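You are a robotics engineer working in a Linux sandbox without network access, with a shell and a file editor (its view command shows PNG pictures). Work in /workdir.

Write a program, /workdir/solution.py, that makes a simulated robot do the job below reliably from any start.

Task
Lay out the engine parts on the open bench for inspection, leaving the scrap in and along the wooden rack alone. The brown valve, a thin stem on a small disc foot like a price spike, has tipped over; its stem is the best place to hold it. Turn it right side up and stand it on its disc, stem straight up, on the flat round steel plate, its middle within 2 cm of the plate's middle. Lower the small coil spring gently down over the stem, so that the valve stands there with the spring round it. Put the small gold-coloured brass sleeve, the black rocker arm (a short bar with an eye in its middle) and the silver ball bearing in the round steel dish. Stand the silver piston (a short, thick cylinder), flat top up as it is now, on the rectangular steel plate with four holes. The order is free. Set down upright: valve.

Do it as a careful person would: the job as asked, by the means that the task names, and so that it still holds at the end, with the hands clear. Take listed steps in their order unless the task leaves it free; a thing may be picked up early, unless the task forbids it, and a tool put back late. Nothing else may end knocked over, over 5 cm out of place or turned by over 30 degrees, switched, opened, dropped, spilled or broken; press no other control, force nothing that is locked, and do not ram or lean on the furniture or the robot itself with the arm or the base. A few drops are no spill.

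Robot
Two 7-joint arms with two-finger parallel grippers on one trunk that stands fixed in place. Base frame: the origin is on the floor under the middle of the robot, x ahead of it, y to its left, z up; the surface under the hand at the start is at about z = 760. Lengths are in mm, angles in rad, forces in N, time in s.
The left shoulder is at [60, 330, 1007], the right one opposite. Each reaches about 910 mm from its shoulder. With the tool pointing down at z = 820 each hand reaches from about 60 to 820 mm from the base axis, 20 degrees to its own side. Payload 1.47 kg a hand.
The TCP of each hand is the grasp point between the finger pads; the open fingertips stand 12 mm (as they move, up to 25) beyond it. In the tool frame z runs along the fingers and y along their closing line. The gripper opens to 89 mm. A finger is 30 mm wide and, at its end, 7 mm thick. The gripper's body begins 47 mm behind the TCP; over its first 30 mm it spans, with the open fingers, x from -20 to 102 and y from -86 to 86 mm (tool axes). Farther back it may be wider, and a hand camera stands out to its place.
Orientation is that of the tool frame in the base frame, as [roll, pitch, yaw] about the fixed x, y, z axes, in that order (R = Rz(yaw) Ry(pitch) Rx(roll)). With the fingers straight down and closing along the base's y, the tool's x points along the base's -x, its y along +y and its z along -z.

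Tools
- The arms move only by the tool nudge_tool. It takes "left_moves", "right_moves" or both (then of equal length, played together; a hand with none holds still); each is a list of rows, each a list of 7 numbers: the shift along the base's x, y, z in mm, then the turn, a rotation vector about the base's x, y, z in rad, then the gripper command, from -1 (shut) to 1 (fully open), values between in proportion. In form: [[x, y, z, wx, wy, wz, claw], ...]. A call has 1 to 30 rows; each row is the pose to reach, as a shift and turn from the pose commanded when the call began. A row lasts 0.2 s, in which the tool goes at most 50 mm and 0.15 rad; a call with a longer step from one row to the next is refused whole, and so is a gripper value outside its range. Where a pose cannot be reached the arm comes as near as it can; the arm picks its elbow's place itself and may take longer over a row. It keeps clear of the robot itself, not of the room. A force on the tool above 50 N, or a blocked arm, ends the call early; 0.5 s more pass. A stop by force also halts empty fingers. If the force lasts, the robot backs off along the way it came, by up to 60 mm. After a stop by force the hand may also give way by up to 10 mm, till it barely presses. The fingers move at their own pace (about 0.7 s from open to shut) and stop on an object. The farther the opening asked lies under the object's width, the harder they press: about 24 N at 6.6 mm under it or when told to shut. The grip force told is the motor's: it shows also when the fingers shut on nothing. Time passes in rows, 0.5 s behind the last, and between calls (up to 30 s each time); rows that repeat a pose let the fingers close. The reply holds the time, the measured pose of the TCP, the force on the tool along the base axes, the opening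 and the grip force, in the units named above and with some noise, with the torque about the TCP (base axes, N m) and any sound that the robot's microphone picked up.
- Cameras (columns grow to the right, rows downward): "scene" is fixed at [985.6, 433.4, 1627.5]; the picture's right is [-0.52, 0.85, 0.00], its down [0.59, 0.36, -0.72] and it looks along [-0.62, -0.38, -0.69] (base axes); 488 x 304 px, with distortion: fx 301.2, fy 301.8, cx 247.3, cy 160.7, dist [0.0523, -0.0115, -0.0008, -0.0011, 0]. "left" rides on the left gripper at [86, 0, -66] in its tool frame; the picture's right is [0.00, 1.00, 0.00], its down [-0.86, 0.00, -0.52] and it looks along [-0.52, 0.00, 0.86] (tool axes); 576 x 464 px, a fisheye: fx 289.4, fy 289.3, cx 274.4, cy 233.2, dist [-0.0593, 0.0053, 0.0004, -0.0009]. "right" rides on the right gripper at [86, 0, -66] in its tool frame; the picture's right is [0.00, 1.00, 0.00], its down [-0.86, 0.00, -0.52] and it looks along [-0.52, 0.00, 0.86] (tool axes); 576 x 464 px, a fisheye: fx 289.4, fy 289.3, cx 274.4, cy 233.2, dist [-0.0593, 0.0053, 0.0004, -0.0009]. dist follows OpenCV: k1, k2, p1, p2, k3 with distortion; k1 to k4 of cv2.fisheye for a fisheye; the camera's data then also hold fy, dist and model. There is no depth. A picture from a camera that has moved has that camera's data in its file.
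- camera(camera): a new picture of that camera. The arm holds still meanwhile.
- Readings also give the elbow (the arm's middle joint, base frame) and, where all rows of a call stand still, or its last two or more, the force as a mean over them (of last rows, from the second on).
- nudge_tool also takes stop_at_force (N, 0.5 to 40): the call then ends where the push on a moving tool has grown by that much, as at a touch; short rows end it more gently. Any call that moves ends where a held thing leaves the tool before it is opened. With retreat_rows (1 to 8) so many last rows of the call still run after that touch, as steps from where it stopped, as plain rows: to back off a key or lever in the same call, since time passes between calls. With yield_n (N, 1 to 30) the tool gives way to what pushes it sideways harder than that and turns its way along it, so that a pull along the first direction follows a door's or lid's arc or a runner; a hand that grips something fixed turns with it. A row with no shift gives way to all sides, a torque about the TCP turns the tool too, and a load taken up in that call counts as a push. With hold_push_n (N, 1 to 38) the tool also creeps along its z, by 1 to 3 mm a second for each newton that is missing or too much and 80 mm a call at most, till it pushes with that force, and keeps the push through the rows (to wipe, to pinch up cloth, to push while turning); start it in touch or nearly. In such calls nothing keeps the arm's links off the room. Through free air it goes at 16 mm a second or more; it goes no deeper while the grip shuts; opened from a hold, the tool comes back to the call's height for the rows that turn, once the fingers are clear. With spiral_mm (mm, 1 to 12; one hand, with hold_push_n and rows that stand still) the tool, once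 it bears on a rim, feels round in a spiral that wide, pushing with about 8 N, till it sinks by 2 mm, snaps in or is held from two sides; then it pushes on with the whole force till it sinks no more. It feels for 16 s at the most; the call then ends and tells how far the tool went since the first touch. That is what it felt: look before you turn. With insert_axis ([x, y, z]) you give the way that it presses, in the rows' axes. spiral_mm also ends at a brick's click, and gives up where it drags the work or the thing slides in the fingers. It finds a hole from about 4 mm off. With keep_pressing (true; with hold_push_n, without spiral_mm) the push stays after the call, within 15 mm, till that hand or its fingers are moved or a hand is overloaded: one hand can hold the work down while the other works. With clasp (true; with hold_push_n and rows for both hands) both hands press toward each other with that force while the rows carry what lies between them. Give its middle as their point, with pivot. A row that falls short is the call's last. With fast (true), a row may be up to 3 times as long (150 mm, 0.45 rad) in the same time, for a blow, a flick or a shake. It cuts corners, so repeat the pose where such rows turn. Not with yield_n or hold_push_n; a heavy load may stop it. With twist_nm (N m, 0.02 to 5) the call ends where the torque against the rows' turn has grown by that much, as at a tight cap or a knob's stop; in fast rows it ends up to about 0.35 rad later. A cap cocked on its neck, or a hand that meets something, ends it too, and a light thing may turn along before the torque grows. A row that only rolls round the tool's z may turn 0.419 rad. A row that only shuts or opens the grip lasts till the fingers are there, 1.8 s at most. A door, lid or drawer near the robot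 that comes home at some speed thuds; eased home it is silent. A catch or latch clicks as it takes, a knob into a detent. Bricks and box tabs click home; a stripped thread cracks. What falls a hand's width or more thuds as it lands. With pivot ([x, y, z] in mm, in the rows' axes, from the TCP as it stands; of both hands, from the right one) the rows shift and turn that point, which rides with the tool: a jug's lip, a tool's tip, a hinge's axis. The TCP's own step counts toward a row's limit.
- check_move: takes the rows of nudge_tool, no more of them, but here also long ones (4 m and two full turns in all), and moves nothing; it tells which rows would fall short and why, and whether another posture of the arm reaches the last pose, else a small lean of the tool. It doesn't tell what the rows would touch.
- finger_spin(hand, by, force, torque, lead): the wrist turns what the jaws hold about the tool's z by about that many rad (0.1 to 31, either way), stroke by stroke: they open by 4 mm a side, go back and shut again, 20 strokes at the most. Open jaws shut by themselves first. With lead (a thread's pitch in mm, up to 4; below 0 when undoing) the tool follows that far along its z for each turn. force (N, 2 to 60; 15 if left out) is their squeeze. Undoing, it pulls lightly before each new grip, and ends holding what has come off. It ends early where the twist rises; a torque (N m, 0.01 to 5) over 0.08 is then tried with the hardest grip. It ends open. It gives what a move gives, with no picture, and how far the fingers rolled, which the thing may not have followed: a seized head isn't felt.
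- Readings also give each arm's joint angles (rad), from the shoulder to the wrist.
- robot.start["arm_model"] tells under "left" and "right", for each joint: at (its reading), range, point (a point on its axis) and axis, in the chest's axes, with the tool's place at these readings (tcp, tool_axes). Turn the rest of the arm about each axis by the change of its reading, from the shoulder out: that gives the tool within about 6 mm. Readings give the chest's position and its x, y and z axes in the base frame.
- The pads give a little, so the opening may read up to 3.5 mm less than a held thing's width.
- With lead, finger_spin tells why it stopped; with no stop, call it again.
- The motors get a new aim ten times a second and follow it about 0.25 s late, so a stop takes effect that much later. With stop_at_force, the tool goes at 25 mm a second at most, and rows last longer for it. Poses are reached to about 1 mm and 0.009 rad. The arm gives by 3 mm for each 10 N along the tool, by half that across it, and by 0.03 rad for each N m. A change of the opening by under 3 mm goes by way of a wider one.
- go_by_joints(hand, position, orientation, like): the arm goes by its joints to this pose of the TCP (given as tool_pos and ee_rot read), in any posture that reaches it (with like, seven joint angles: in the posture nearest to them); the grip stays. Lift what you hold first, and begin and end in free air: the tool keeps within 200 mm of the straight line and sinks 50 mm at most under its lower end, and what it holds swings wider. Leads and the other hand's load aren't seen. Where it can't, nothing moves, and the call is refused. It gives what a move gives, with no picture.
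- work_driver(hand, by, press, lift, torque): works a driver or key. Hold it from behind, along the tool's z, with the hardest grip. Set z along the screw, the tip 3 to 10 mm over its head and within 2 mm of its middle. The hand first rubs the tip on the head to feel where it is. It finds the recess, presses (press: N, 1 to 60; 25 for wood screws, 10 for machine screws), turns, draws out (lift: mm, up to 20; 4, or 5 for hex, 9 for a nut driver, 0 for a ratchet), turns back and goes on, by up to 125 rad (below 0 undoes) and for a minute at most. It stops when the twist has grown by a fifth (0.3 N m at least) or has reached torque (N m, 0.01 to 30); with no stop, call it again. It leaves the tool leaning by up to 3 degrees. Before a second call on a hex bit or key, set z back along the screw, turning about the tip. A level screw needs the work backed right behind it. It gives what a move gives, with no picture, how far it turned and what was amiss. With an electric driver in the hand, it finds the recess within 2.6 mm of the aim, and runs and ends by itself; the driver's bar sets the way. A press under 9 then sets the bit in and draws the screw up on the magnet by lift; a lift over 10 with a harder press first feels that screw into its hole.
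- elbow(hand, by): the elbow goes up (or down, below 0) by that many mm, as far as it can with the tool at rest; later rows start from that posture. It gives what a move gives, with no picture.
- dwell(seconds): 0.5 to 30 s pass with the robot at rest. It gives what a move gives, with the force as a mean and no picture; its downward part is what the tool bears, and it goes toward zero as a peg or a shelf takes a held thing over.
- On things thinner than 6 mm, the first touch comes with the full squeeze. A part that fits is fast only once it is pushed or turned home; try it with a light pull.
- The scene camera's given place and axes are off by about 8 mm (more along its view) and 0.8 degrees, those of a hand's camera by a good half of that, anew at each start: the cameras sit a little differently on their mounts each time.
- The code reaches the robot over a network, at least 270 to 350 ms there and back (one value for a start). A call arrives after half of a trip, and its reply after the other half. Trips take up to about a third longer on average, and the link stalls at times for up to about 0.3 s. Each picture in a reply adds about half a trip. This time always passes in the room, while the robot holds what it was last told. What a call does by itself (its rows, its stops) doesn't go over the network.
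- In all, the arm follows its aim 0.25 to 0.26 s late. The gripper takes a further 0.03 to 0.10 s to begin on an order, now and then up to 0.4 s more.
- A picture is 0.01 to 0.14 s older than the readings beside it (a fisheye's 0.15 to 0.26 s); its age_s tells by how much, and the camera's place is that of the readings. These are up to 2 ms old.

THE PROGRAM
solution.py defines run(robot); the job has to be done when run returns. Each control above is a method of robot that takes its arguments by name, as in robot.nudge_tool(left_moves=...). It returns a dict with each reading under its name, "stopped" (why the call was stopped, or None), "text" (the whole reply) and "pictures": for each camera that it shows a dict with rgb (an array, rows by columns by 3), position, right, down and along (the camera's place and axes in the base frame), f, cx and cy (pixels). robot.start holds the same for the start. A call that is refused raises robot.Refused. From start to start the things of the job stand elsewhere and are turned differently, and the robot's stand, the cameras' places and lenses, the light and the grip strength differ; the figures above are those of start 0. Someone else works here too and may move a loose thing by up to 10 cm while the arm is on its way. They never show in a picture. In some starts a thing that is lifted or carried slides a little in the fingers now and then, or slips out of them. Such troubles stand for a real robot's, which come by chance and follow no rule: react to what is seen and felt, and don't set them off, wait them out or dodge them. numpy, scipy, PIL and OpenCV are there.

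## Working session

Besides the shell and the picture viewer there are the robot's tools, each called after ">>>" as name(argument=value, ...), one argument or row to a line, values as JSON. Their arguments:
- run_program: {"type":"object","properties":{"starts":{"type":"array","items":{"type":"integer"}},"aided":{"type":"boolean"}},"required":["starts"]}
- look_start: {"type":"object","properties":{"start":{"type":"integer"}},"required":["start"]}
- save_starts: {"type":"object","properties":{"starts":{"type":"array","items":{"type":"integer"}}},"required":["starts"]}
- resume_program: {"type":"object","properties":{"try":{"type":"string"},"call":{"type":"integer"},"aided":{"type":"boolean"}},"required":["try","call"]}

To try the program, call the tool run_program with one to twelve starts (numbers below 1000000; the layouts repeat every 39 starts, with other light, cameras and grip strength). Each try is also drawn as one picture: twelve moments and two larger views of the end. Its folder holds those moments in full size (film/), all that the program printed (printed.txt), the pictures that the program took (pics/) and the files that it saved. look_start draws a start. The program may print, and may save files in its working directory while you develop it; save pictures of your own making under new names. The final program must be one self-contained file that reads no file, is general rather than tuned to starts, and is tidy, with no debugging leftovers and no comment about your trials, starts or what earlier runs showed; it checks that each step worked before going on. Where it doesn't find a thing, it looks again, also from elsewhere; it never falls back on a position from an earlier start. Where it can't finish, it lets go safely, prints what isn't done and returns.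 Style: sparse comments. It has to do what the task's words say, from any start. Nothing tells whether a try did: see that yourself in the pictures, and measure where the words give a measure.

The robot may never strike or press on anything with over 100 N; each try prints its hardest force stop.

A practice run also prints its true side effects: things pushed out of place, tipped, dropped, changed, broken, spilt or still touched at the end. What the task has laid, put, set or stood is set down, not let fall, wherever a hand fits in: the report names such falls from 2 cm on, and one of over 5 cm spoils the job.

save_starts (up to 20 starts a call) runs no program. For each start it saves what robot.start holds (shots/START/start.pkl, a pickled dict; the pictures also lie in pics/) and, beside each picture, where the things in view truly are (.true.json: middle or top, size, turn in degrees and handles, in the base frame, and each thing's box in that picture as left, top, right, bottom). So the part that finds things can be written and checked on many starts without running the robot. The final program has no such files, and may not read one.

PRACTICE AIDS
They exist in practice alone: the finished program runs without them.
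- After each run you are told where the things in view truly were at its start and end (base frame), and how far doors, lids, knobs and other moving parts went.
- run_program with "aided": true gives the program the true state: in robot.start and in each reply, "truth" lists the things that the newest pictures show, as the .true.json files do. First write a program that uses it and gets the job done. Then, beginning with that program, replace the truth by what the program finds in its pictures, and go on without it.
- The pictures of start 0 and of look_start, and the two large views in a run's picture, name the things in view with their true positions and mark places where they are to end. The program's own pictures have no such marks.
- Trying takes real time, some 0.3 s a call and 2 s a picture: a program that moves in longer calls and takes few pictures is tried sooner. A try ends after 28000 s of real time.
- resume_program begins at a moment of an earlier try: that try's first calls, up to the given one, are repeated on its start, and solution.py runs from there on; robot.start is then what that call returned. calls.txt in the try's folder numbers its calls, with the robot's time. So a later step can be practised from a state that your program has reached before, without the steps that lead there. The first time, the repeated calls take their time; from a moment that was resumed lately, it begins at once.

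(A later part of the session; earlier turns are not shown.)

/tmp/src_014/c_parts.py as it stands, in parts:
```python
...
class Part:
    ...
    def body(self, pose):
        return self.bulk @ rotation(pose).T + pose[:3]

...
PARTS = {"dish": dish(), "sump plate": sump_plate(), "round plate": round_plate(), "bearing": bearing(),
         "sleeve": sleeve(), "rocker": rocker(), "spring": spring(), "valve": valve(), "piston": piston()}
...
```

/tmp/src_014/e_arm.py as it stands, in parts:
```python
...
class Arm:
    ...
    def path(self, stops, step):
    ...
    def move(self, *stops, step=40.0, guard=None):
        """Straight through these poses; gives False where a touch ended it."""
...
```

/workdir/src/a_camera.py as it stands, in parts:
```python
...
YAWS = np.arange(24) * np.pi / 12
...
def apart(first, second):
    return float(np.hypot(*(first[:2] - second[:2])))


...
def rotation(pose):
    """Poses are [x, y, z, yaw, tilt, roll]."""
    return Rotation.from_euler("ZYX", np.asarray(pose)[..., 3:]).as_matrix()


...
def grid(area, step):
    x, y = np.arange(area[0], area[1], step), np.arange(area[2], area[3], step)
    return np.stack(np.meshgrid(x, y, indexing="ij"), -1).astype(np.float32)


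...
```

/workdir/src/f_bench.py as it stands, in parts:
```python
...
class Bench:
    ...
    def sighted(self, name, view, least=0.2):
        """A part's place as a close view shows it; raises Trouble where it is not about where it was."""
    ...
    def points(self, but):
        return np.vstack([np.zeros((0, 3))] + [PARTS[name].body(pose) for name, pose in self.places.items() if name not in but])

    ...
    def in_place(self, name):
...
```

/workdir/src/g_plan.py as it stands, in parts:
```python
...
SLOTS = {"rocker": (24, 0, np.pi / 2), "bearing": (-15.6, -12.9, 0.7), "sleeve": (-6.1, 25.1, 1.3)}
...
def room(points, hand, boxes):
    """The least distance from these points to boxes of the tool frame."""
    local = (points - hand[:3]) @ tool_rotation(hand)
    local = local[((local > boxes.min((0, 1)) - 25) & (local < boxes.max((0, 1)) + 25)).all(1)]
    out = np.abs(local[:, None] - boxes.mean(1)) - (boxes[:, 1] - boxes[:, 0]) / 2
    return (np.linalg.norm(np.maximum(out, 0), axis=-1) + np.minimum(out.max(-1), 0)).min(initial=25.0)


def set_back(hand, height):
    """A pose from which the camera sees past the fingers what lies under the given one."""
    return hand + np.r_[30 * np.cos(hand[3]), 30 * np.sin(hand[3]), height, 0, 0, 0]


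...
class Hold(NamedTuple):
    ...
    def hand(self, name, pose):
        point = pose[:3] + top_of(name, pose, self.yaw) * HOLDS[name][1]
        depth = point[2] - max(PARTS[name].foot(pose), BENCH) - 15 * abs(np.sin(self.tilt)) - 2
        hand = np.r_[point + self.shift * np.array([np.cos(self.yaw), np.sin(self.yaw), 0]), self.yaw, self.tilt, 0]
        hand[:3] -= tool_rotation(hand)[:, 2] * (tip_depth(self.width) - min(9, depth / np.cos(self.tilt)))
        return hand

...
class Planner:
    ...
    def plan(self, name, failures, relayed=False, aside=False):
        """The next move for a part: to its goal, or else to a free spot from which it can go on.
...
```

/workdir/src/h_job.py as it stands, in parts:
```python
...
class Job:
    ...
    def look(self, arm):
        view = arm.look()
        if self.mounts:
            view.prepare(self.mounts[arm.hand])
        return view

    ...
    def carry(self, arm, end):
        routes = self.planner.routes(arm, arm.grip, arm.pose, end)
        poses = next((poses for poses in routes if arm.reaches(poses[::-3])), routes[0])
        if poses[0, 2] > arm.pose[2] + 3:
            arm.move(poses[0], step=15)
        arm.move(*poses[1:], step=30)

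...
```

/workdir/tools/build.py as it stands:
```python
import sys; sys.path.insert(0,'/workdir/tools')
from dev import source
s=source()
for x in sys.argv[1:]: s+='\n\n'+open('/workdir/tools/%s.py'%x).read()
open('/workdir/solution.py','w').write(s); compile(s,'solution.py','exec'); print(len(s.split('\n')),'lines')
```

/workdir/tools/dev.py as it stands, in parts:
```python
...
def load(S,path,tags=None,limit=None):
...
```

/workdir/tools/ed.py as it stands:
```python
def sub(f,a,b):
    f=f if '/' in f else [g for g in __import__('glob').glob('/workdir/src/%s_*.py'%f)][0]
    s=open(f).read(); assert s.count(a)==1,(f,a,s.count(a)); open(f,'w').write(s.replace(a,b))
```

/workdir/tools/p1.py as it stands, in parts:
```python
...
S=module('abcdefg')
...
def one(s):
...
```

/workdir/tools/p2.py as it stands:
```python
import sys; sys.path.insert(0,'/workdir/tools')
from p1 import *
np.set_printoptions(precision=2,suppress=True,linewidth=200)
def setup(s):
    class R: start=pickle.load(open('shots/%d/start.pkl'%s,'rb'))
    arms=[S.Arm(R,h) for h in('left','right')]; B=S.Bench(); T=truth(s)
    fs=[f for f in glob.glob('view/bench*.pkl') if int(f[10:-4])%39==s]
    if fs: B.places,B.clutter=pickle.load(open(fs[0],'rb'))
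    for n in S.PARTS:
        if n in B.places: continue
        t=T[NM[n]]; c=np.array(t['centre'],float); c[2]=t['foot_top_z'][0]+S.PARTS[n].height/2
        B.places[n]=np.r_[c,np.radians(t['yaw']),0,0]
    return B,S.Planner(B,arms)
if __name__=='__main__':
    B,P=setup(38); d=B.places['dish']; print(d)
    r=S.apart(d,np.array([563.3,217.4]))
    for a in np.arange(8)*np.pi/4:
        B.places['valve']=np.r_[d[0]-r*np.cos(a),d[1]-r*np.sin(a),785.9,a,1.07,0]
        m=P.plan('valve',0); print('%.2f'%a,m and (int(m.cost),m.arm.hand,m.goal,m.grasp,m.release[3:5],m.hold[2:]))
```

>>> run_program(
  starts=[33,72],
  aided=true,
)

```text
start 33: the program ran to its end; ended at 1336 s after 498 calls; force stops 0; side effects: none; picture: runs/019_start33/film.png
truly, at the start (base frame, mm): burnt valve middle [457.0, -20.0, 807.0], turned -90.0 degrees; thrust plate middle [473.0, 70.0, 763.0], turned 100.0 degrees; valve spring middle [573.0, -88.0, 778.0], turned -15.0 degrees; brass bush middle [396.0, -185.0, 770.0], turned -137.0 degrees; steel parts dish middle [555.0, 305.0, 773.0], turned 107.0 degrees; rocker arm middle [462.0, 503.0, 771.0], turned -1.0 degrees; piston middle [824.0, 241.0, 782.0], turned 166.0 degrees; sump plate middle [593.0, 129.0, 764.0], turned -93.0 degrees; ball bearing middle [463.0, -31.0, 766.0], turned 136.0 degrees
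truly, at the end (base frame, mm): burnt valve middle [473.0, 70.0, 801.0], turned -91.0 degrees; thrust plate middle [473.0, 70.0, 763.0], turned 100.0 degrees; valve spring middle [474.0, 68.0, 787.0], turned -15.0 degrees; brass bush middle [577.0, 325.0, 774.0], turned -118.0 degrees; steel parts dish middle [555.0, 305.0, 773.0], turned 106.0 degrees; rocker arm middle [566.0, 279.0, 775.0], turned 19.0 degrees; piston middle [595.0, 131.0, 790.0], turned 126.0 degrees; sump plate middle [593.0, 129.0, 764.0], turned -93.0 degrees; ball bearing middle [538.0, 317.0, 770.0], turned -156.0 degrees
truly, parts that move: carton flap turns from 0 (shut) to 150 (open) degrees: -0 at the start, -0 to -0 on the way, -0 at the end; alternator pulley turns from 0 (shut) to 360 (open) degrees: -0 at the start, -0 to -0 on the way, -0 at the end
Looking again: the piston is not where it was
Looking again: the rocker slipped out of the fingers
Looking again: the rocker slipped out of the fingers
Looking again: the bearing met something on its way down
Looking again: the bearing met something on its way down
Looking again: the bearing met something on its way down
Looking again: the bearing met something on its way down
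Looking again: the bearing slipped out of the fingers
All parts are laid out.

start 72: the program ran to its end; ended at 1340 s after 428 calls; force stops 0; side effects: none; picture: runs/019_start72/film.png
truly, at the start (base frame, mm): burnt valve middle [457.0, -20.0, 807.0], turned -90.0 degrees; thrust plate middle [473.0, 70.0, 763.0], turned 100.0 degrees; valve spring middle [573.0, -88.0, 778.0], turned -15.0 degrees; brass bush middle [396.0, -185.0, 770.0], turned -137.0 degrees; steel parts dish middle [555.0, 305.0, 773.0], turned 107.0 degrees; rocker arm middle [462.0, 503.0, 771.0], turned -1.0 degrees; piston middle [824.0, 241.0, 782.0], turned 166.0 degrees; sump plate middle [593.0, 129.0, 764.0], turned -93.0 degrees; ball bearing middle [463.0, -31.0, 766.0], turned 136.0 degrees
truly, at the end (base frame, mm): burnt valve middle [475.0, 69.0, 801.0], turned -91.0 degrees; thrust plate middle [473.0, 70.0, 763.0], turned 100.0 degrees; valve spring middle [475.0, 68.0, 787.0], turned -15.0 degrees; brass bush middle [526.0, 304.0, 774.0], turned -166.0 degrees; steel parts dish middle [553.0, 305.0, 773.0], turned 109.0 degrees; rocker arm middle [559.0, 329.0, 775.0], turned -16.0 degrees; piston middle [919.0, 246.0, 782.0], turned 165.0 degrees; sump plate middle [593.0, 129.0, 764.0], turned -93.0 degrees; ball bearing middle [561.0, 285.0, 770.0], turned 131.0 degrees
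truly, parts that move: carton flap turns from 0 (shut) to 150 (open) degrees: -0 at the start, -0 to -0 on the way, -0 at the end; alternator pulley turns from 0 (shut) to 360 (open) degrees: -0 at the start, -0 to -0 on the way, -0 at the end
Looking again: the piston is not where it was
Looking again: the sump plate is not where it was
Looking again: the sump plate is not where it was
Looking again: the sump plate is not where it was
Looking again: the sump plate is not where it was
Looking again: the sump plate is not where it was
Looking again: the sump plate is not where it was
Not done: piston
```

```bash
cd /workdir; cut -c1-220 runs/019_start72/notes.txt | head -48; echo; cut -c1-220 runs/019_start33/notes.txt | sed -n '3,200p' | grep -v -E "opening" | head -120
```

```text
  43.9 UPDATE 13 views: dish 0.98  | sump plate 1.03  | round plate 0.91  | bearing 0.30 e[ 0.4 -0.3  0. ] dt0 | sleeve 0.92  | rocker 0.92  | spring 0.79 e[ 0.3 -0.1  0. ] dt0 | valve 0.65 e[0.2 1.1 0. ] dt0 | piston 1.
  88.3 UPDATE 17 views: bearing 0.48 e[ 1.1 -0.5  0. ] dt0 | valve 0.68 e[ 0.9 -0.3  0. ] dt0 cpu 73
  88.3 FAR piston [905. 242. 760.]
  88.3 MOVE piston left -> None cost 11 [814. 239. 791.] 3.40 0.85 [895. 239. 791.] 3.40 0.85 (52, 14, 0) cpu 75
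 125.5    sighted piston L0.86 e[-2.3 -1.1  0.5] dt0 pic 18
 133.8    lower 0.9 xy [-0.  -0.9] F [0.0, -0.1, -0.9]
 133.8    sighted piston L0.87 e[-2.1 -0.8  0.5] dt0 pic 19
 136.5    opening 52.7
 142.1    held e[-30.5  -8.   -0.9] dt0 lean -0.85 [  0.7  -0.9 -14.4]
 148.2    lower -0.3 xy [ 0.6 -0.1] F [0.5, 0.0, 0.5]
 152.2    sighted piston L0.71 e[-1.3 -0.4  0.5] dt0 pic 21
 152.2 MESS DONE
 152.2 MOVE piston left -> sump plate cost 15 [820. 244. 795.] 2.62 0.35 [590. 132. 803.] 2.36 0.35 (52, 14, 0) cpu 79
 162.6    sighted FAIL piston L-0.44 e[-84.1  -0.    0.5] dt0 pic 22
 162.6   TROUBLE in pick the piston is not where it was
 179.2 UPDATE 4 views: dish 1.24  | sump plate 1.37  | round plate 1.36  | spring 0.65 e[-0.5  0.4  0. ] dt0 | piston 1.01  | spring 0.70 e[-0.6  0.7  0. ] dt0 cpu 100
 207.3 UPDATE 6 views: spring 1.10  cpu 102
 207.3 MOVE piston left -> sump plate cost 101 [898. 240. 791.] 3.40 0.85 [583. 127. 799.] 3.40 0.85 (52, 14, 0) cpu 106
 222.8    sighted piston L0.72 e[-1.5 -0.7  0.5] dt0 pic 29
 231.0    lower -0.2 xy [ 0.9 -0.4] F [0.3, -0.2, -0.2]
 231.0    sighted piston L0.75 e[-2.3 -0.4  0.5] dt0 pic 30
 233.6    opening 52.5
 240.5    sighted FAIL sump plate L0.17 e[-0.5  0.3  0. ] dt0 pic 31
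 240.5   TROUBLE in deliver the sump plate is not where it was
 246.1    held e[-345.5 -121.4   -0.2] dt0 lean -0.85 [  0.2  -0.6 -12.8]
 252.2    lower -0.2 xy [ 0.3 -0.4] F [-0.2, -0.4, 0.0]
 280.6 UPDATE 6 views: dish 1.26  | sump plate 1.33  | round plate 1.25  | bearing 0.33 e[0.7 0.2 0. ] dt0 | sleeve 1.28  | rocker 1.08  | spring 0.98  | valve 0.60 e[0.3 1.5 0. ] dt0 | piston 1.31  | bearing 0.34 e[19.9
 322.9 UPDATE 10 views: bearing 0.52 e[ 1.1 -0.5  0. ] dt0 | valve 0.70 e[0.8 0.2 0. ] dt0 | bearing 0.52 e[ 1.1 -0.6  0. ] dt0 | valve 0.70 e[0.8 0.2 0. ] dt0 cpu 177
 322.9 MOVE piston left -> sump plate cost 103 [900. 240. 791.] 3.40 0.85 [583. 129. 799.] 3.14 0.85 (52, 14, 0) cpu 184
 362.8    sighted piston L0.73 e[-1.8 -0.6  0.5] dt0 pic 42
 371.2    lower -0.7 xy [-0.4 -1. ] F [-0.6, -0.1, 0.1]
 371.2    sighted piston L0.74 e[-1.8 -1.1  0.5] dt0 pic 43
 373.9    opening 52.4
 380.9    sighted FAIL sump plate L-1.00 e[0.2 0.1 0. ] dt0 pic 44
 380.9   TROUBLE in deliver the sump plate is not where it was
 386.7    held e[-349.3 -114.8   -1.3] dt-1 lean -0.85 [ -0.6   0.4 -14.1]
 392.8    lower -0.1 xy [ 0.  -0.2] F [1.1, 0.2, 0.5]
 424.9 UPDATE 6 views: dish 1.28  | sump plate 1.38  | round plate 1.26  | bearing 0.35 e[ 0.7 -0.2  0. ] dt0 | sleeve 1.27  | rocker 1.09  | spring 1.02  | valve 0.56 e[0.3 1.5 0. ] dt0 | piston 1.30  | bearing 0.35 e[ 
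 469.0 UPDATE 10 views: bearing 0.51 e[ 1.  -0.4  0. ] dt0 | valve 0.64 e[ 1.  -0.1  0. ] dt0 | bearing 0.53 e[ 1.  -0.4  0. ] dt0 | valve 0.64 e[ 1.  -0.1  0. ] dt0 cpu 264
 469.0 MOVE piston left -> sump plate cost 102 [902. 241. 791.] 3.40 0.85 [584. 124. 799.] 3.67 0.85 (52, 14, 0) cpu 270
 509.0    sighted piston L0.73 e[-1.6 -0.6  0.5] dt0 pic 55
 517.3    lower 0.8 xy [0.6 0. ] F [0.5, -0.3, -1.2]
 517.3    sighted piston L0.74 e[-2.1 -0.4  0.5] dt0 pic 56
 519.6    opening 52.6
 526.6    sighted FAIL sump plate L0.09 e[-0.2 -0.1  0. ] dt0 pic 57
 526.6   TROUBLE in deliver the sump plate is not where it was
 532.4    held e[-348.6 -130.     0.5] dt0 lean -0.85 [  1.   -0.3 -13.8]
 538.5    lower 0.8 xy [ 0.9 -0.2] F [-0.2, 0.0, 0.2]

  93.8 FAR piston [905.  241.3 760. ]
  93.8 MOVE piston left -> None cost 12 [815. 239. 791.] 3.40 0.85 [895. 239. 791.] 3.40 0.85 (52, 14, 0) cpu 68
 126.4    sighted piston L0.86 e[ 0.2 -0.1  0.5] dt0 pic 18
 135.0    lower 0.5 xy [-0.3 -1.2] F [0.2, 0.0, -0.5]
 135.0    sighted piston L0.94 e[ 0.8 -0.   0.5] dt0 pic 19
 143.9    held e[-31.   -4.9  24.3] dt0 lean -0.85 [  0.4  -0.9 -14.4]
 147.0    lower 26.0 xy [1.  1.2] F [-0.6, -0.3, 0.7]
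 151.4    sighted piston L0.87 e[1.2 0.4 0.5] dt0 pic 21
 151.4 MESS DONE
 151.4 MOVE piston left -> sump plate cost 15 [820. 241. 795.] 3.14 0.35 [589. 130. 803.] 3.14 0.35 (52, 14, 0) cpu 72
 161.2    sighted FAIL piston L-0.45 e[-81.1  -0.7   0.5] dt0 pic 22
 161.2   TROUBLE in pick the piston is not where it was
 178.5 UPDATE 4 views: dish 1.29  | sump plate 1.37  | round plate 1.14  | spring 0.93  | piston 0.99  cpu 83
 178.5 MOVE piston left -> sump plate cost 94 [892. 246. 794.] 2.88 0.60 [586. 144. 802.] 2.09 0.60 (52, 8, 8) cpu 88
 199.2    sighted piston L0.92 e[0.5 0.3 0.5] dt0 pic 27
 208.0    lower 0.6 xy [0.3 0.9] F [1.4, -0.2, 0.4]
 208.0    sighted piston L0.89 e[1.2 0.5 0.5] dt0 pic 28
 217.7    sighted sump plate L1.08 e[0.5 1.1 0. ] dt0 pic 29
 220.1    held e[-15.3  28.2   1.8] dt0 lean -0.60 [ -6.3   0.7 -18.5]
 225.5    lower 0.3 xy [0.5 0.6] F [0.4, 0.1, -0.3]
 229.7    sighted piston L0.82 e[0.3 1.6 0.6] dt0 pic 30
 229.7    sighted sump plate L1.06 e[0.7 0.7 0. ] dt0 pic 30
 229.7 MOVE rocker left -> dish cost 7 [463. 504. 787.] 6.27 0.00 [562. 329. 791.] 6.02 0.00 (22, 14, 0) cpu 90
 241.1    sighted rocker L0.94 e[ 1.7  0.9 -3. ] dt0 pic 31
 249.8    lower 0.9 xy [-0.4  0.9] F [0.3, 1.0, 0.1]
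 249.8    sighted rocker L1.02 e[ 1.3  0.6 -3. ] dt0 pic 32
 253.7   TROUBLE in carry the rocker slipped out of the fingers
 278.6 UPDATE 4 views: dish 1.37  | rocker 0.85 e[-0.9  4.6 -3. ] dt-90 cpu 94
 278.6 MOVE rocker left -> dish cost 19 [458. 499. 787.] 3.48 0.00 [548. 329. 791.] 3.49 0.00 (22, 14, 0) cpu 94
 287.1    sighted rocker L0.35 e[-3.2  4.4 -3. ] dt-90 pic 37
 295.8    lower 0.5 xy [0.3 0.4] F [-1.0, -0.2, 0.5]
 295.8    sighted rocker L-0.03 e[-1.   3.5 -3. ] dt-90 pic 38
 302.4   ! nudge_tool stopped in row 8 (left hand): the held thing left the tool; the commanded pose is now the measured one []
 302.4   TROUBLE in carry the rocker slipped out of the fingers
 325.0 UPDATE 4 views: dish 1.37  | rocker 0.56 e[-0.4  4.5 -3. ] dt-90 | rocker 0.71 e[ 0.   4.  -0.3] dt0 cpu 108
 343.8 UPDATE 6 views: rocker 0.92 e[-0.3  3.9 -0.3] dt0 cpu 111
 343.8 MOVE rocker left -> dish cost 23 [472. 474. 787.] 3.47 0.00 [564. 284. 791.] 3.49 0.00 (22, 14, 0) cpu 111
 353.3    sighted rocker L1.04 e[-0.5  3.7 -0.3] dt0 pic 45
 361.9    lower 0.4 xy [-0.3 -0.8] F [1.1, -0.3, -1.1]
 361.9    sighted rocker L0.82 e[-0.9  3.1 -0.3] dt0 pic 46
 369.6    sighted dish L1.07 e[0.3 0.3 0. ] dt0 pic 47
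 372.1    held e[-30.7  -2.5  -1.7] dt0 lean 1.57 [ -0.4  -0.6 -17.1]
 377.1    lower -0.2 xy [ 1.6 -0.4] F [0.1, -0.8, -0.2]
 381.4    sighted rocker L1.05 e[-0.8  3.6  0. ] dt-0 pic 48
 381.4    sighted dish L1.08 e[0.3 0.1 0. ] dt0 pic 48
 381.4 MOVE sleeve left -> dish cost 29 [ 396. -184.  789.] 3.14 0.00 [573. 324. 793.] 3.48 0.00 (22, 14, 0) cpu 157
 420.3    sighted sleeve L0.75 e[0.4 0.2 0. ] dt0 pic 49
 429.3    lower -0.6 xy [-0.7 -0.1] F [-0.1, 0.4, 1.0]
 429.3    sighted sleeve L0.83 e[-0.1  0.4  0. ] dt0 pic 50
 441.1    sighted dish L1.09 e[0.2 0.4 0. ] dt0 pic 51
 443.6    held e[-27.3  -8.2   3.3] dt0 lean -0.00 [ -0.7  -0.1 -18.7]
 448.6    lower -0.0 xy [0.1 0.1] F [0.2, -0.4, 1.0]
 452.9    sighted sleeve L0.45 e[ 0.1 -0.   0. ] dt0 pic 52
 452.9    sighted dish L1.07 e[0.8 0.7 0. ] dt0 pic 52
 452.9 MOVE valve left -> round plate cost 0 [458. -20. 832.] 2.09 0.00 [474.  72. 826.] 2.09 0.00 (5, 14, 0) cpu 186
 487.5    sighted valve L0.72 e[0.9 1.8 0. ] dt0 pic 53
 496.2    lower 0.8 xy [-0.3 -1.2] F [1.0, -0.1, 0.0]
 496.2    sighted valve L1.00 e[0.7 1.6 0. ] dt0 pic 54
 502.6    sighted round plate L1.05 e[1.3 1.4 0. ] dt0 pic 55
 505.2    held e[-13.7  32.2   0.1] dt0 lean 0.00 [  1.1  -1.5 -26.4]
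 509.8    lower -1.0 xy [-0.  -0.1] F [-0.6, 0.8, 0.9]
 514.0    sighted valve L0.96 e[1.4 0.5 0. ] dt0 pic 56
 514.0    sighted round plate L1.02 e[1.8 1.3 0. ] dt0 pic 56
 514.0 MOVE bearing left -> None cost 36 [464. -31. 786.] 2.09 0.00 [470. 208. 786.] 2.09 0.00 (42, 14, 0) cpu 203
 536.1    sighted bearing L0.96 e[0.7 1.1 0. ] dt0 pic 57
 544.9    lower 0.4 xy [-0.1  0.1] F [-0.1, -0.1, 0.2]
 544.9    sighted bearing L0.81 e[0.3 1.  0. ] dt0 pic 58
 557.2    held e[-13.9  27.2   0.9] dt0 lean 0.00 [  0.1  -0.  -20.7]
 561.4    lower -0.1 xy [-1.7  0.5] F [0.8, 0.5, 0.4]
 565.6    sighted bearing L0.98 e[0.6 0.4 0. ] dt0 pic 60
 565.6 MOVE spring left -> valve cost 2 [574. -86. 798.] 1.31 0.00 [474.  70. 807.] 1.31 0.00 (23, 14, 0) cpu 213
 582.2    sighted spring L1.07 e[1.1 1.2 0. ] dt0 pic 61
 590.9    lower -0.5 xy [ 1.  -0.2] F [-1.1, 0.5, -0.1]
 590.9    sighted spring L0.90 e[0.8 1.3 0. ] dt0 pic 62
 598.7    sighted valve L0.51 e[1.2 0.8 0. ] dt0 pic 63
 601.4    held e[ 8.5 30.  -3.7] dt2 lean -0.04 [  0.6  -0.6 -22.6]
 608.9    lower -3.1 xy [ 0.8 -0.1] F [0.1, 0.8, -0.1]
 613.0    sighted spring L0.70 e[1.1 1.6 0.4] dt2 pic 64
 613.0    sighted valve L0.92 e[1.6 1.3 0. ] dt0 pic 64
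 613.0 MOVE bearing left -> dish cost 1067 [470. 208. 786.] 2.62 0.00 [539. 315. 790.] 2.62 0.00 (42, 14, 0) cpu 225
 630.5    sighted bearing L0.89 e[0.6 0.4 0. ] dt0 pic 65
 639.3    lower -0.3 xy [-0.3  0. ] F [-0.2, 0.1, 0.0]
 639.3    sighted bearing L0.85 e[-0.3  0.6  0. ] dt0 pic 66
 646.4    sighted dish L1.09 e[-0.2  0.9  0. ] dt0 pic 67
 648.9    held e[-22.1  13.4   0.7] dt0 lean 0.00 [ -0.2  -0.2 -20.7]
 651.4    lower 17.2 xy [ 0.2 -0.4] F [0.5, -0.3, -0.5]
 651.4   TROUBLE in set_down the bearing met something on its way down
 655.8    held e[ 45.9 121.4  21.7] dt0 lean 0.00 [ -0.2  -0.2 -20.7]
 660.1    lower 0.6 xy [-0.5  0. ] F [0.0, -0.7, -0.2]
 684.6 UPDATE 5 views: dish 1.18  | sump plate 1.12  | round plate 1.30  | bearing 1.08  | sleeve 0.99  | rocker 1.18 e[-0.5  4.1 -0.3] dt0 | spring 0.81 e[ 1.3  2.  -2.4] dt4 | valve 0.75 e[1.6 1.3 0. ] dt0 | piston 1.2
 684.6 MOVE bearing left -> None cost 34 [470. 209. 786.] 1.83 0.00 [444. 234. 786.] 1.83 0.00 (42, 14, 0) cpu 255
 716.8    sighted bearing L0.90 e[1.3 0.9 0. ] dt0 pic 73
 725.7    lower -1.0 xy [-0.1 -0.3] F [0.4, -0.1, -0.2]
 725.7    sighted bearing L0.62 e[0.5 1.4 0. ] dt0 pic 74
 734.6    held e[-10.1  29.2   0.4] dt0 lean 0.00 [  0.2   0.  -19. ]
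 739.0    lower -0.1 xy [-0.4  0.3] F [-0.1, -1.2, 0.2]
 743.1    sighted bearing L0.77 e[0.7 1.  0.1] dt0 pic 76
 743.1 MOVE bearing left -> dish cost 1065 [445. 235. 786.] 2.36 0.00 [540. 316. 790.] 2.62 0.00 (42, 14, 0) cpu 265
 758.8    sighted bearing L1.02 e[0.7 1.1 0.1] dt0 pic 77
 767.5    lower -0.1 xy [ 0.  -0.2] F [0.2, 0.4, -0.4]
 767.5    sighted bearing L0.87 e[-0.   1.1  0.1] dt0 pic 78
 775.8    sighted dish L1.09 e[-0.1  1.1  0. ] dt0 pic 79
 778.4    held e[-23.8  15.2  -0.2] dt0 lean 0.00 [  0.1  -0.2 -20. ]
 781.0    lower 17.3 xy [ 0.  -0.1] F [-0.4, -0.5, -0.3]
 781.0   TROUBLE in set_down the bearing met something on its way down
 785.3    held e[69.2 97.2 21.8] dt0 lean 0.00 [  0.1  -0.2 -20. ]
 789.8    lower 0.0 xy [ 0.2 -0.2] F [0.4, 0.3, -1.3]
 814.2 UPDATE 5 views: dish 1.17  | sump plate 1.11  | round plate 1.30  | bearing 1.14  | sleeve 1.02  | rocker 1.20 e[-0.   4.3 -0.3] dt0 | spring 0.83 e[ 1.5  2.4 -2.3] dt5 | valve 0.75 e[1.6 1.3 0. ] dt0 | piston 1.1
 814.2 MOVE bearing left -> None cost 35 [446. 236. 786.] 2.36 0.00 [470. 208. 786.] 2.09 0.00 (42, 14, 0) cpu 294
 846.4    sighted bearing L1.01 e[0.4 0.6 0. ] dt0 pic 85
 855.4    lower 0.3 xy [0.3 0.1] F [0.7, 0.2, 0.4]
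 855.4    sighted bearing L0.89 e[-0.2  0.7  0. ] dt0 pic 86
 863.9    held e[-14.9  26.6  -1.7] dt0 lean -0.00 [  0.2   0.2 -20.5]
 868.6    lower -0.2 xy [ 1.1 -0.7] F [-0.5, 0.9, 0.7]
 872.9    sighted bearing L0.94 e[1.2 1.  0. ] dt0 pic 88
 872.9 MOVE bearing left -> dish cost 1069 [472. 208. 786.] 1.83 0.00 [540. 317. 790.] 2.53 0.00 (42, 14, 0) cpu 308
 891.8    sighted bearing L0.89 e[1.4 1.3 0. ] dt0 pic 89
 900.4    lower -0.6 xy [ 0.5 -0.9] F [-0.8, -0.3, -0.2]
 900.4    sighted bearing L0.59 e[1.3 1.6 0. ] dt0 pic 90
 908.0    sighted dish L1.09 e[-0.1  0.7  0. ] dt0 pic 91
```

```bash
cd /workdir; export OMP_NUM_THREADS=1 OPENBLAS_NUM_THREADS=1; python3 - <<'E'
import sys; sys.path.insert(0,'tools')
from ed import sub
sub('g','''            if goal != "dish":
                return [(0, middle, yaw) for yaw in YAWS]
            found, inside = [], [other for other in SLOTS if other != name and self.bench.in_place(other)]
            for angle in np.arange(72) * np.pi / 36:
                slots = {other: middle + rotation([0, 0, 0, angle, 0, 0]) @ np.r_[slot[:2], 0] for other, slot in SLOTS.items()}
                cost = sum(2 * apart(slots[other], places[other]) for other in inside)
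                found += [(cost, slots[name], angle + SLOTS[name][2] + flip) for flip in (0, np.pi)]
            return found
''','''            return self.dish_spots(name, middle) if goal == "dish" else [(0, middle, yaw) for yaw in YAWS]
''')
sub('g','''    def routes(self,''','''    def dish_spots(self, name, middle):
        """The part's slot, in line with what is in the dish already, or else wherever there is room."""
        found, inside = [], [other for other in SLOTS if other != name and self.bench.in_place(other)]
        for angle in np.arange(72) * np.pi / 36:
            slots = {other: middle + rotation([0, 0, 0, angle, 0, 0]) @ np.r_[slot[:2], 0] for other, slot in SLOTS.items()}
            cost = sum(2 * apart(slots[other], self.bench.places[other]) for other in inside)
            found += [(cost, slots[name], angle + SLOTS[name][2] + flip) for flip in (0, np.pi)]
        if inside:
            cells = grid((-32, 33, -32, 33), 4).reshape(-1, 2)
            gaps = cKDTree(self.bench.points(set(PARTS) - set(inside))[:, :2]).query(cells + middle[:2])[0]
            roomiest = np.argsort(-np.minimum(gaps, 52 - np.linalg.norm(cells, axis=1)))[:12]
            found += [(40, middle + np.r_[cell, 0], yaw) for cell in cells[roomiest] for yaw in YAWS]
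        return found

    def routes(self,''')
sub('g','''def set_back(hand, height):
    """A pose from which the camera sees past the fingers what lies under the given one."""
    return hand + np.r_[30 * np.cos(hand[3]), 30 * np.sin(hand[3]), height, 0, 0, 0]''','''def set_back(hand, height, distance=30):
    """A pose from which the camera sees past the fingers what lies under the given one."""
    return hand + np.r_[distance * np.cos(hand[3]), distance * np.sin(hand[3]), height, 0, 0, 0]''')
sub('h','''            before, places[move.goal] = places[move.goal], self.bench.sighted(move.goal, view)
''','''            before = places[move.goal]
            try:
                places[move.goal] = self.bench.sighted(move.goal, view)
            except Trouble:
                self.carry(arm, set_back(move.release, 0, 85))
                view = self.look(arm)
                places[move.goal] = self.bench.sighted(move.goal, view)
''')
sub('h','> min(grip.part.height, 35):','> np.clip(grip.part.height, 18, 35):')
sub('h','''        for name in left:
            ready''','''        waiting = [name for name in SLOTS if name in left][1:]
        for name in sorted(left, key=lambda name: name in waiting):
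            ready''')
E
cat > /tmp/t.py <<'E'
import sys; sys.path.insert(0,'/workdir/tools')
from p2 import *
B,P=setup(33); st=pickle.load(open('runs/019_start33/state.pkl','rb')); B.places=dict(st['places']); B.places['bearing']=np.array([470,208,766,0,0,0.])
for n,p in B.places.items(): print(n,p)
t=time.time(); m=P.plan('bearing',0,True); print(int(m.cost),m.arm.hand,m.goal,m.grasp,m.release,m.hold[2:],time.time()-t)
# random contents
rng=np.random.default_rng(0); d=B.places['dish']
for n in S.SLOTS:
  out=[]
  for k in range(6):
    for o in S.SLOTS: B.places[o]=np.array([470,208+100*list(S.SLOTS).index(o)*0,760+S.PARTS[o].height/2,0,0,0.])
    others=[o for o in S.SLOTS if o!=n]
    while True:
        for o in others: B.places[o]=np.r_[d[:2]+rng.uniform(-35,35,2),764+S.PARTS[o].height/2,rng.uniform(0,6),0,0]
        b=[S.PARTS[o].body(B.places[o])[:,:2] for o in others]
        if max(np.linalg.norm(x-d[:2],axis=1).max() for x in b)<49 and S.cKDTree(b[0]).query(b[1])[0].min()>3: break
    t=time.time(); m=P.plan(n,0,True); out.append('%d(%.0fs)'%(m.cost,time.time()-t))
  print(n,out)
E
python3 /tmp/t.py
```

```text
dish [556.7  306.08 773.     0.     0.     0.  ]
sump plate [593.9  129.87 764.     1.52   0.     0.  ]
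round plate [473.68  71.36 763.     0.     0.     0.  ]
bearing [470. 208. 766.   0.   0.   0.]
sleeve [577.9  325.59 774.     0.     0.     0.  ]
rocker [565.29 282.53 774.7   -2.79  -0.22   1.57]
spring [474.96  71.18 785.35   1.31  -0.11   0.03]
valve [474.18  70.84 801.     0.     0.     0.  ]
piston [595.76 131.86 790.5    2.09   0.     0.  ]
80 left dish [465.68 215.48 789.67   2.09   0.35   0.  ] [533.12 322.75 793.67   2.53   0.35   0.  ] (42, 14, 0) 20.36676788330078
rocker ['1074(13s)', '42(7s)', '1075(14s)', '1071(12s)', '1072(12s)', '36(4s)']
bearing ['1075(25s)', '95(24s)', '1091(22s)', '1085(25s)', '42(20s)', '1069(26s)']
sleeve ['31(13s)', '40(14s)', '40(15s)', '33(12s)', '93(25s)', '57(17s)']
```

```bash
cd /workdir; python3 tools/build.py proxy far spy
```

```text
1579 lines
```

>>> run_program(
  starts=[72,150,43,58],
  aided=true,
)

```text
start 72: the program ran to its end; ended at 527 s after 215 calls; force stops 0; side effects: none; picture: runs/020_start72/film.png
truly, at the start (base frame, mm): burnt valve middle [457.0, -20.0, 807.0], turned -90.0 degrees; thrust plate middle [473.0, 70.0, 763.0], turned 100.0 degrees; valve spring middle [573.0, -88.0, 778.0], turned -15.0 degrees; brass bush middle [396.0, -185.0, 770.0], turned -137.0 degrees; steel parts dish middle [555.0, 305.0, 773.0], turned 107.0 degrees; rocker arm middle [462.0, 503.0, 771.0], turned -1.0 degrees; piston middle [824.0, 241.0, 782.0], turned 166.0 degrees; sump plate middle [593.0, 129.0, 764.0], turned -93.0 degrees; ball bearing middle [463.0, -31.0, 766.0], turned 136.0 degrees
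truly, at the end (base frame, mm): burnt valve middle [475.0, 70.0, 801.0], turned -91.0 degrees; thrust plate middle [473.0, 70.0, 763.0], turned 100.0 degrees; valve spring middle [476.0, 69.0, 787.0], turned -15.0 degrees; brass bush middle [528.0, 304.0, 774.0], turned -166.0 degrees; steel parts dish middle [554.0, 304.0, 773.0], turned 108.0 degrees; rocker arm middle [562.0, 328.0, 775.0], turned -24.0 degrees; piston middle [594.0, 130.0, 790.0], turned 150.0 degrees; sump plate middle [593.0, 129.0, 764.0], turned -93.0 degrees; ball bearing middle [562.0, 285.0, 770.0], turned 133.0 degrees
truly, parts that move: carton flap turns from 0 (shut) to 150 (open) degrees: -0 at the start, -0 to -0 on the way, -0 at the end; alternator pulley turns from 0 (shut) to 360 (open) degrees: -0 at the start, -0 to -0 on the way, -0 at the end
Looking again: the piston is not where it was
Looking again: the rocker is not where it was
All parts are laid out.

start 150: the program ran to its end; ended at 632 s after 248 calls; force stops 0; side effects: piston tipped; picture: runs/020_start150/film.png
truly, at the start (base frame, mm): burnt valve middle [457.0, -20.0, 807.0], turned -90.0 degrees; thrust plate middle [473.0, 70.0, 763.0], turned 100.0 degrees; valve spring middle [573.0, -88.0, 778.0], turned -15.0 degrees; brass bush middle [396.0, -185.0, 770.0], turned -137.0 degrees; steel parts dish middle [555.0, 305.0, 773.0], turned 107.0 degrees; rocker arm middle [462.0, 503.0, 771.0], turned -1.0 degrees; piston middle [824.0, 241.0, 782.0], turned 166.0 degrees; sump plate middle [593.0, 129.0, 764.0], turned -93.0 degrees; ball bearing middle [463.0, -31.0, 766.0], turned 136.0 degrees
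truly, at the end (base frame, mm): burnt valve middle [473.0, 69.0, 801.0], turned -90.0 degrees; thrust plate middle [473.0, 70.0, 763.0], turned 100.0 degrees; valve spring middle [472.0, 68.0, 787.0], turned -14.0 degrees; brass bush middle [528.0, 305.0, 774.0], turned -172.0 degrees; steel parts dish middle [554.0, 306.0, 773.0], turned 109.0 degrees; rocker arm middle [563.0, 331.0, 775.0], turned -20.0 degrees; piston middle [928.0, 231.0, 782.0], turned 15.0 degrees; sump plate middle [593.0, 129.0, 764.0], turned -93.0 degrees; ball bearing middle [559.0, 286.0, 770.0], turned 101.0 degrees
truly, parts that move: carton flap turns from 0 (shut) to 150 (open) degrees: -0 at the start, -0 to -0 on the way, -0 at the end; alternator pulley turns from 0 (shut) to 360 (open) degrees: -0 at the start, -0 to -0 on the way, -0 at the end; degreaser spray bottle trigger turns from 0 (shut) to 20 (open) degrees: -0 at the start, -0 to -0 on the way, -0 at the end
Looking again: the piston is not where it was
Looking again: the piston slipped out of the fingers
Looking again: the bearing slipped out of the fingers
Looking again: the bearing slipped out of the fingers
Not done: piston

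start 43: the program ran to its end; ended at 512 s after 201 calls; force stops 0; side effects: none; picture: runs/020_start43/film.png
truly, at the start (base frame, mm): burnt valve middle [457.0, -70.0, 795.0], turned -90.0 degrees; thrust plate middle [388.0, 34.0, 763.0], turned -31.0 degrees; valve spring middle [677.0, -324.0, 778.0], turned 46.0 degrees; brass bush middle [325.0, -156.0, 770.0], turned 41.0 degrees; steel parts dish middle [405.0, 244.0, 773.0], turned -65.0 degrees; rocker arm middle [412.0, 425.0, 771.0], turned 67.0 degrees; piston middle [531.0, -54.0, 782.0], turned -178.0 degrees; sump plate middle [655.0, 235.0, 764.0], turned -122.0 degrees; ball bearing middle [502.0, -394.0, 766.0], turned 104.0 degrees
truly, at the end (base frame, mm): burnt valve middle [388.0, 35.0, 801.0], turned -90.0 degrees; thrust plate middle [388.0, 34.0, 763.0], turned -31.0 degrees; valve spring middle [389.0, 34.0, 787.0], turned 76.0 degrees; brass bush middle [399.0, 219.0, 774.0], turned 61.0 degrees; steel parts dish middle [403.0, 245.0, 773.0], turned -65.0 degrees; rocker arm middle [381.0, 257.0, 775.0], turned 61.0 degrees; piston middle [655.0, 232.0, 790.0], turned -178.0 degrees; sump plate middle [655.0, 235.0, 764.0], turned -122.0 degrees; ball bearing middle [424.0, 247.0, 770.0], turned 166.0 degrees; alternator pulley middle [297.0, 866.0, 878.0], turned to -0.0 degrees (shut 0.0, open 360.0)
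truly, parts that move: alternator pulley turns from 0 (shut) to 360 (open) degrees: -0 at the start, -0 to -0 on the way, -0 at the end; carton flap turns from 0 (shut) to 150 (open) degrees: -0 at the start, -0 to -0 on the way, -0 at the end
Looking again: the bearing is not where it was
All parts are laid out.

start 58: the program ran to its end; ended at 328 s after 152 calls; force stops 0; side effects: none; picture: runs/020_start58/film.png
truly, at the start (base frame, mm): burnt valve middle [457.0, -70.0, 795.0], turned -90.0 degrees; thrust plate middle [371.0, 99.0, 763.0], turned 62.0 degrees; valve spring middle [363.0, -96.0, 778.0], turned -108.0 degrees; brass bush middle [532.0, -39.0, 770.0], turned -162.0 degrees; steel parts dish middle [568.0, 91.0, 773.0], turned -75.0 degrees; rocker arm middle [473.0, 252.0, 771.0], turned -10.0 degrees; piston middle [643.0, 256.0, 782.0], turned 146.0 degrees; sump plate middle [780.0, 209.0, 764.0], turned 132.0 degrees; ball bearing middle [494.0, -99.0, 766.0], turned -91.0 degrees
truly, at the end (base frame, mm): burnt valve middle [371.0, 99.0, 801.0], turned -90.0 degrees; thrust plate middle [371.0, 99.0, 763.0], turned 62.0 degrees; valve spring middle [371.0, 99.0, 787.0], turned -111.0 degrees; brass bush middle [593.0, 90.0, 774.0], turned -142.0 degrees; steel parts dish middle [569.0, 89.0, 773.0], turned -74.0 degrees; rocker arm middle [561.0, 61.0, 775.0], turned -12.0 degrees; piston middle [780.0, 208.0, 790.0], turned 146.0 degrees; sump plate middle [780.0, 209.0, 764.0], turned 132.0 degrees; ball bearing middle [557.0, 107.0, 770.0], turned -90.0 degrees; alternator pulley middle [297.0, 866.0, 878.0], turned to -0.0 degrees (shut 0.0, open 360.0)
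truly, parts that move: alternator pulley turns from 0 (shut) to 360 (open) degrees: -0 at the start, -0 to -0 on the way, -0 at the end; carton flap turns from 0 (shut) to 150 (open) degrees: -0 at the start, -0 to -0 on the way, -0 at the end
All parts are laid out.
```

```bash
cd /workdir; grep -v -E "opening" runs/020_start150/notes.txt | cut -c1-200 | sed -n '3,32p'; python3 tools/build.py; cp solution.py /tmp/clean_021.py; grep -c -E "Proxy|_spy|_far|_mess" solution.py
```

```text
  87.5 FAR piston [905.  241.9 760. ]
  87.5 MOVE piston left -> None cost 11 [814. 239. 791.] 3.40 0.85 [895. 239. 791.] 3.40 0.85 (52, 14, 0) cpu 77
 119.3    sighted piston L0.87 e[-2.4 -1.1  0.5] dt0 pic 18
 127.7    lower 0.0 xy [0.3 0.5] F [0.0, -0.2, 0.2]
 127.7    sighted piston L0.90 e[-1.9 -1.1  0.5] dt0 pic 19
 136.0    held e[-30.3  -6.8  -0.2] dt0 lean -0.85 [  0.3   0.3 -13.4]
 142.0    lower 0.1 xy [ 1.4 -0.7] F [0.4, -0.4, 0.1]
 146.0    sighted piston L0.77 e[-1.9 -0.7  0.6] dt0 pic 21
 146.0 MESS DONE
 146.0 MOVE piston left -> sump plate cost 15 [819. 244. 795.] 2.62 0.35 [589. 132. 803.] 2.36 0.35 (52, 14, 0) cpu 80
 154.9    sighted FAIL piston L-0.41 e[-85.6  -0.1   0.5] dt0 pic 22
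 154.9   TROUBLE in pick the piston is not where it was
 170.2 UPDATE 4 views: dish 1.32  | sump plate 1.37  | round plate 1.27  | spring 0.90  | piston 1.06  cpu 88
 170.2 MOVE piston left -> sump plate cost 92 [892. 243. 794.] 3.14 0.60 [577. 125. 802.] 3.40 0.60 (52, 8, 8) cpu 93
 187.8    sighted piston L0.79 e[-2.4 -0.3  0.5] dt0 pic 27
 196.2    lower 0.3 xy [-0.1  0.3] F [-0.4, 0.9, -0.2]
 196.2    sighted piston L0.76 e[-2.2 -0.5  0.5] dt0 pic 28
 203.4   ! nudge_tool stopped in row 8 (left hand): the held thing left the tool; the commanded pose is now the measured one []
 203.4   TROUBLE in carry the piston slipped out of the fingers
 223.8 UPDATE 4 views: dish 1.25  | sump plate 1.38  | spring 1.12  | piston 1.08 e[-1.7  1.2  0.5] dt0 cpu 102
 223.8 MOVE rocker left -> dish cost 7 [461. 503. 787.] 6.28 0.00 [561. 328. 791.] 6.02 0.00 (22, 14, 0) cpu 106
 247.5    sighted rocker L0.95 e[-0.4 -0.2 -3. ] dt0 pic 33
 255.8    lower -1.2 xy [0.1 0.3] F [-0.5, -1.2, 0.9]
 255.8    sighted rocker L1.02 e[ 0.4  0.7 -3. ] dt0 pic 34
 263.2    sighted dish L1.07 e[0.6 0.1 0. ] dt0 pic 35
 265.4    held e[26.7 -9.1 -2.6] dt0 lean 0.00 [ -0.2  -0.4 -18.1]
 270.2    lower 0.2 xy [ 0.7 -0.4] F [0.7, 0.4, 0.1]
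 274.1    sighted rocker L0.87 e[ 0.2 -0.2 -3. ] dt0 pic 36
 274.1    sighted dish L0.97 e[-0.2  0.3  0. ] dt0 pic 36
 274.1 MOVE valve left -> round plate cost 0 [457. -19. 832.] 2.09 0.00 [472.  69. 826.] 2.09 0.00 (5, 14, 0) cpu 127
1462 lines
0
```

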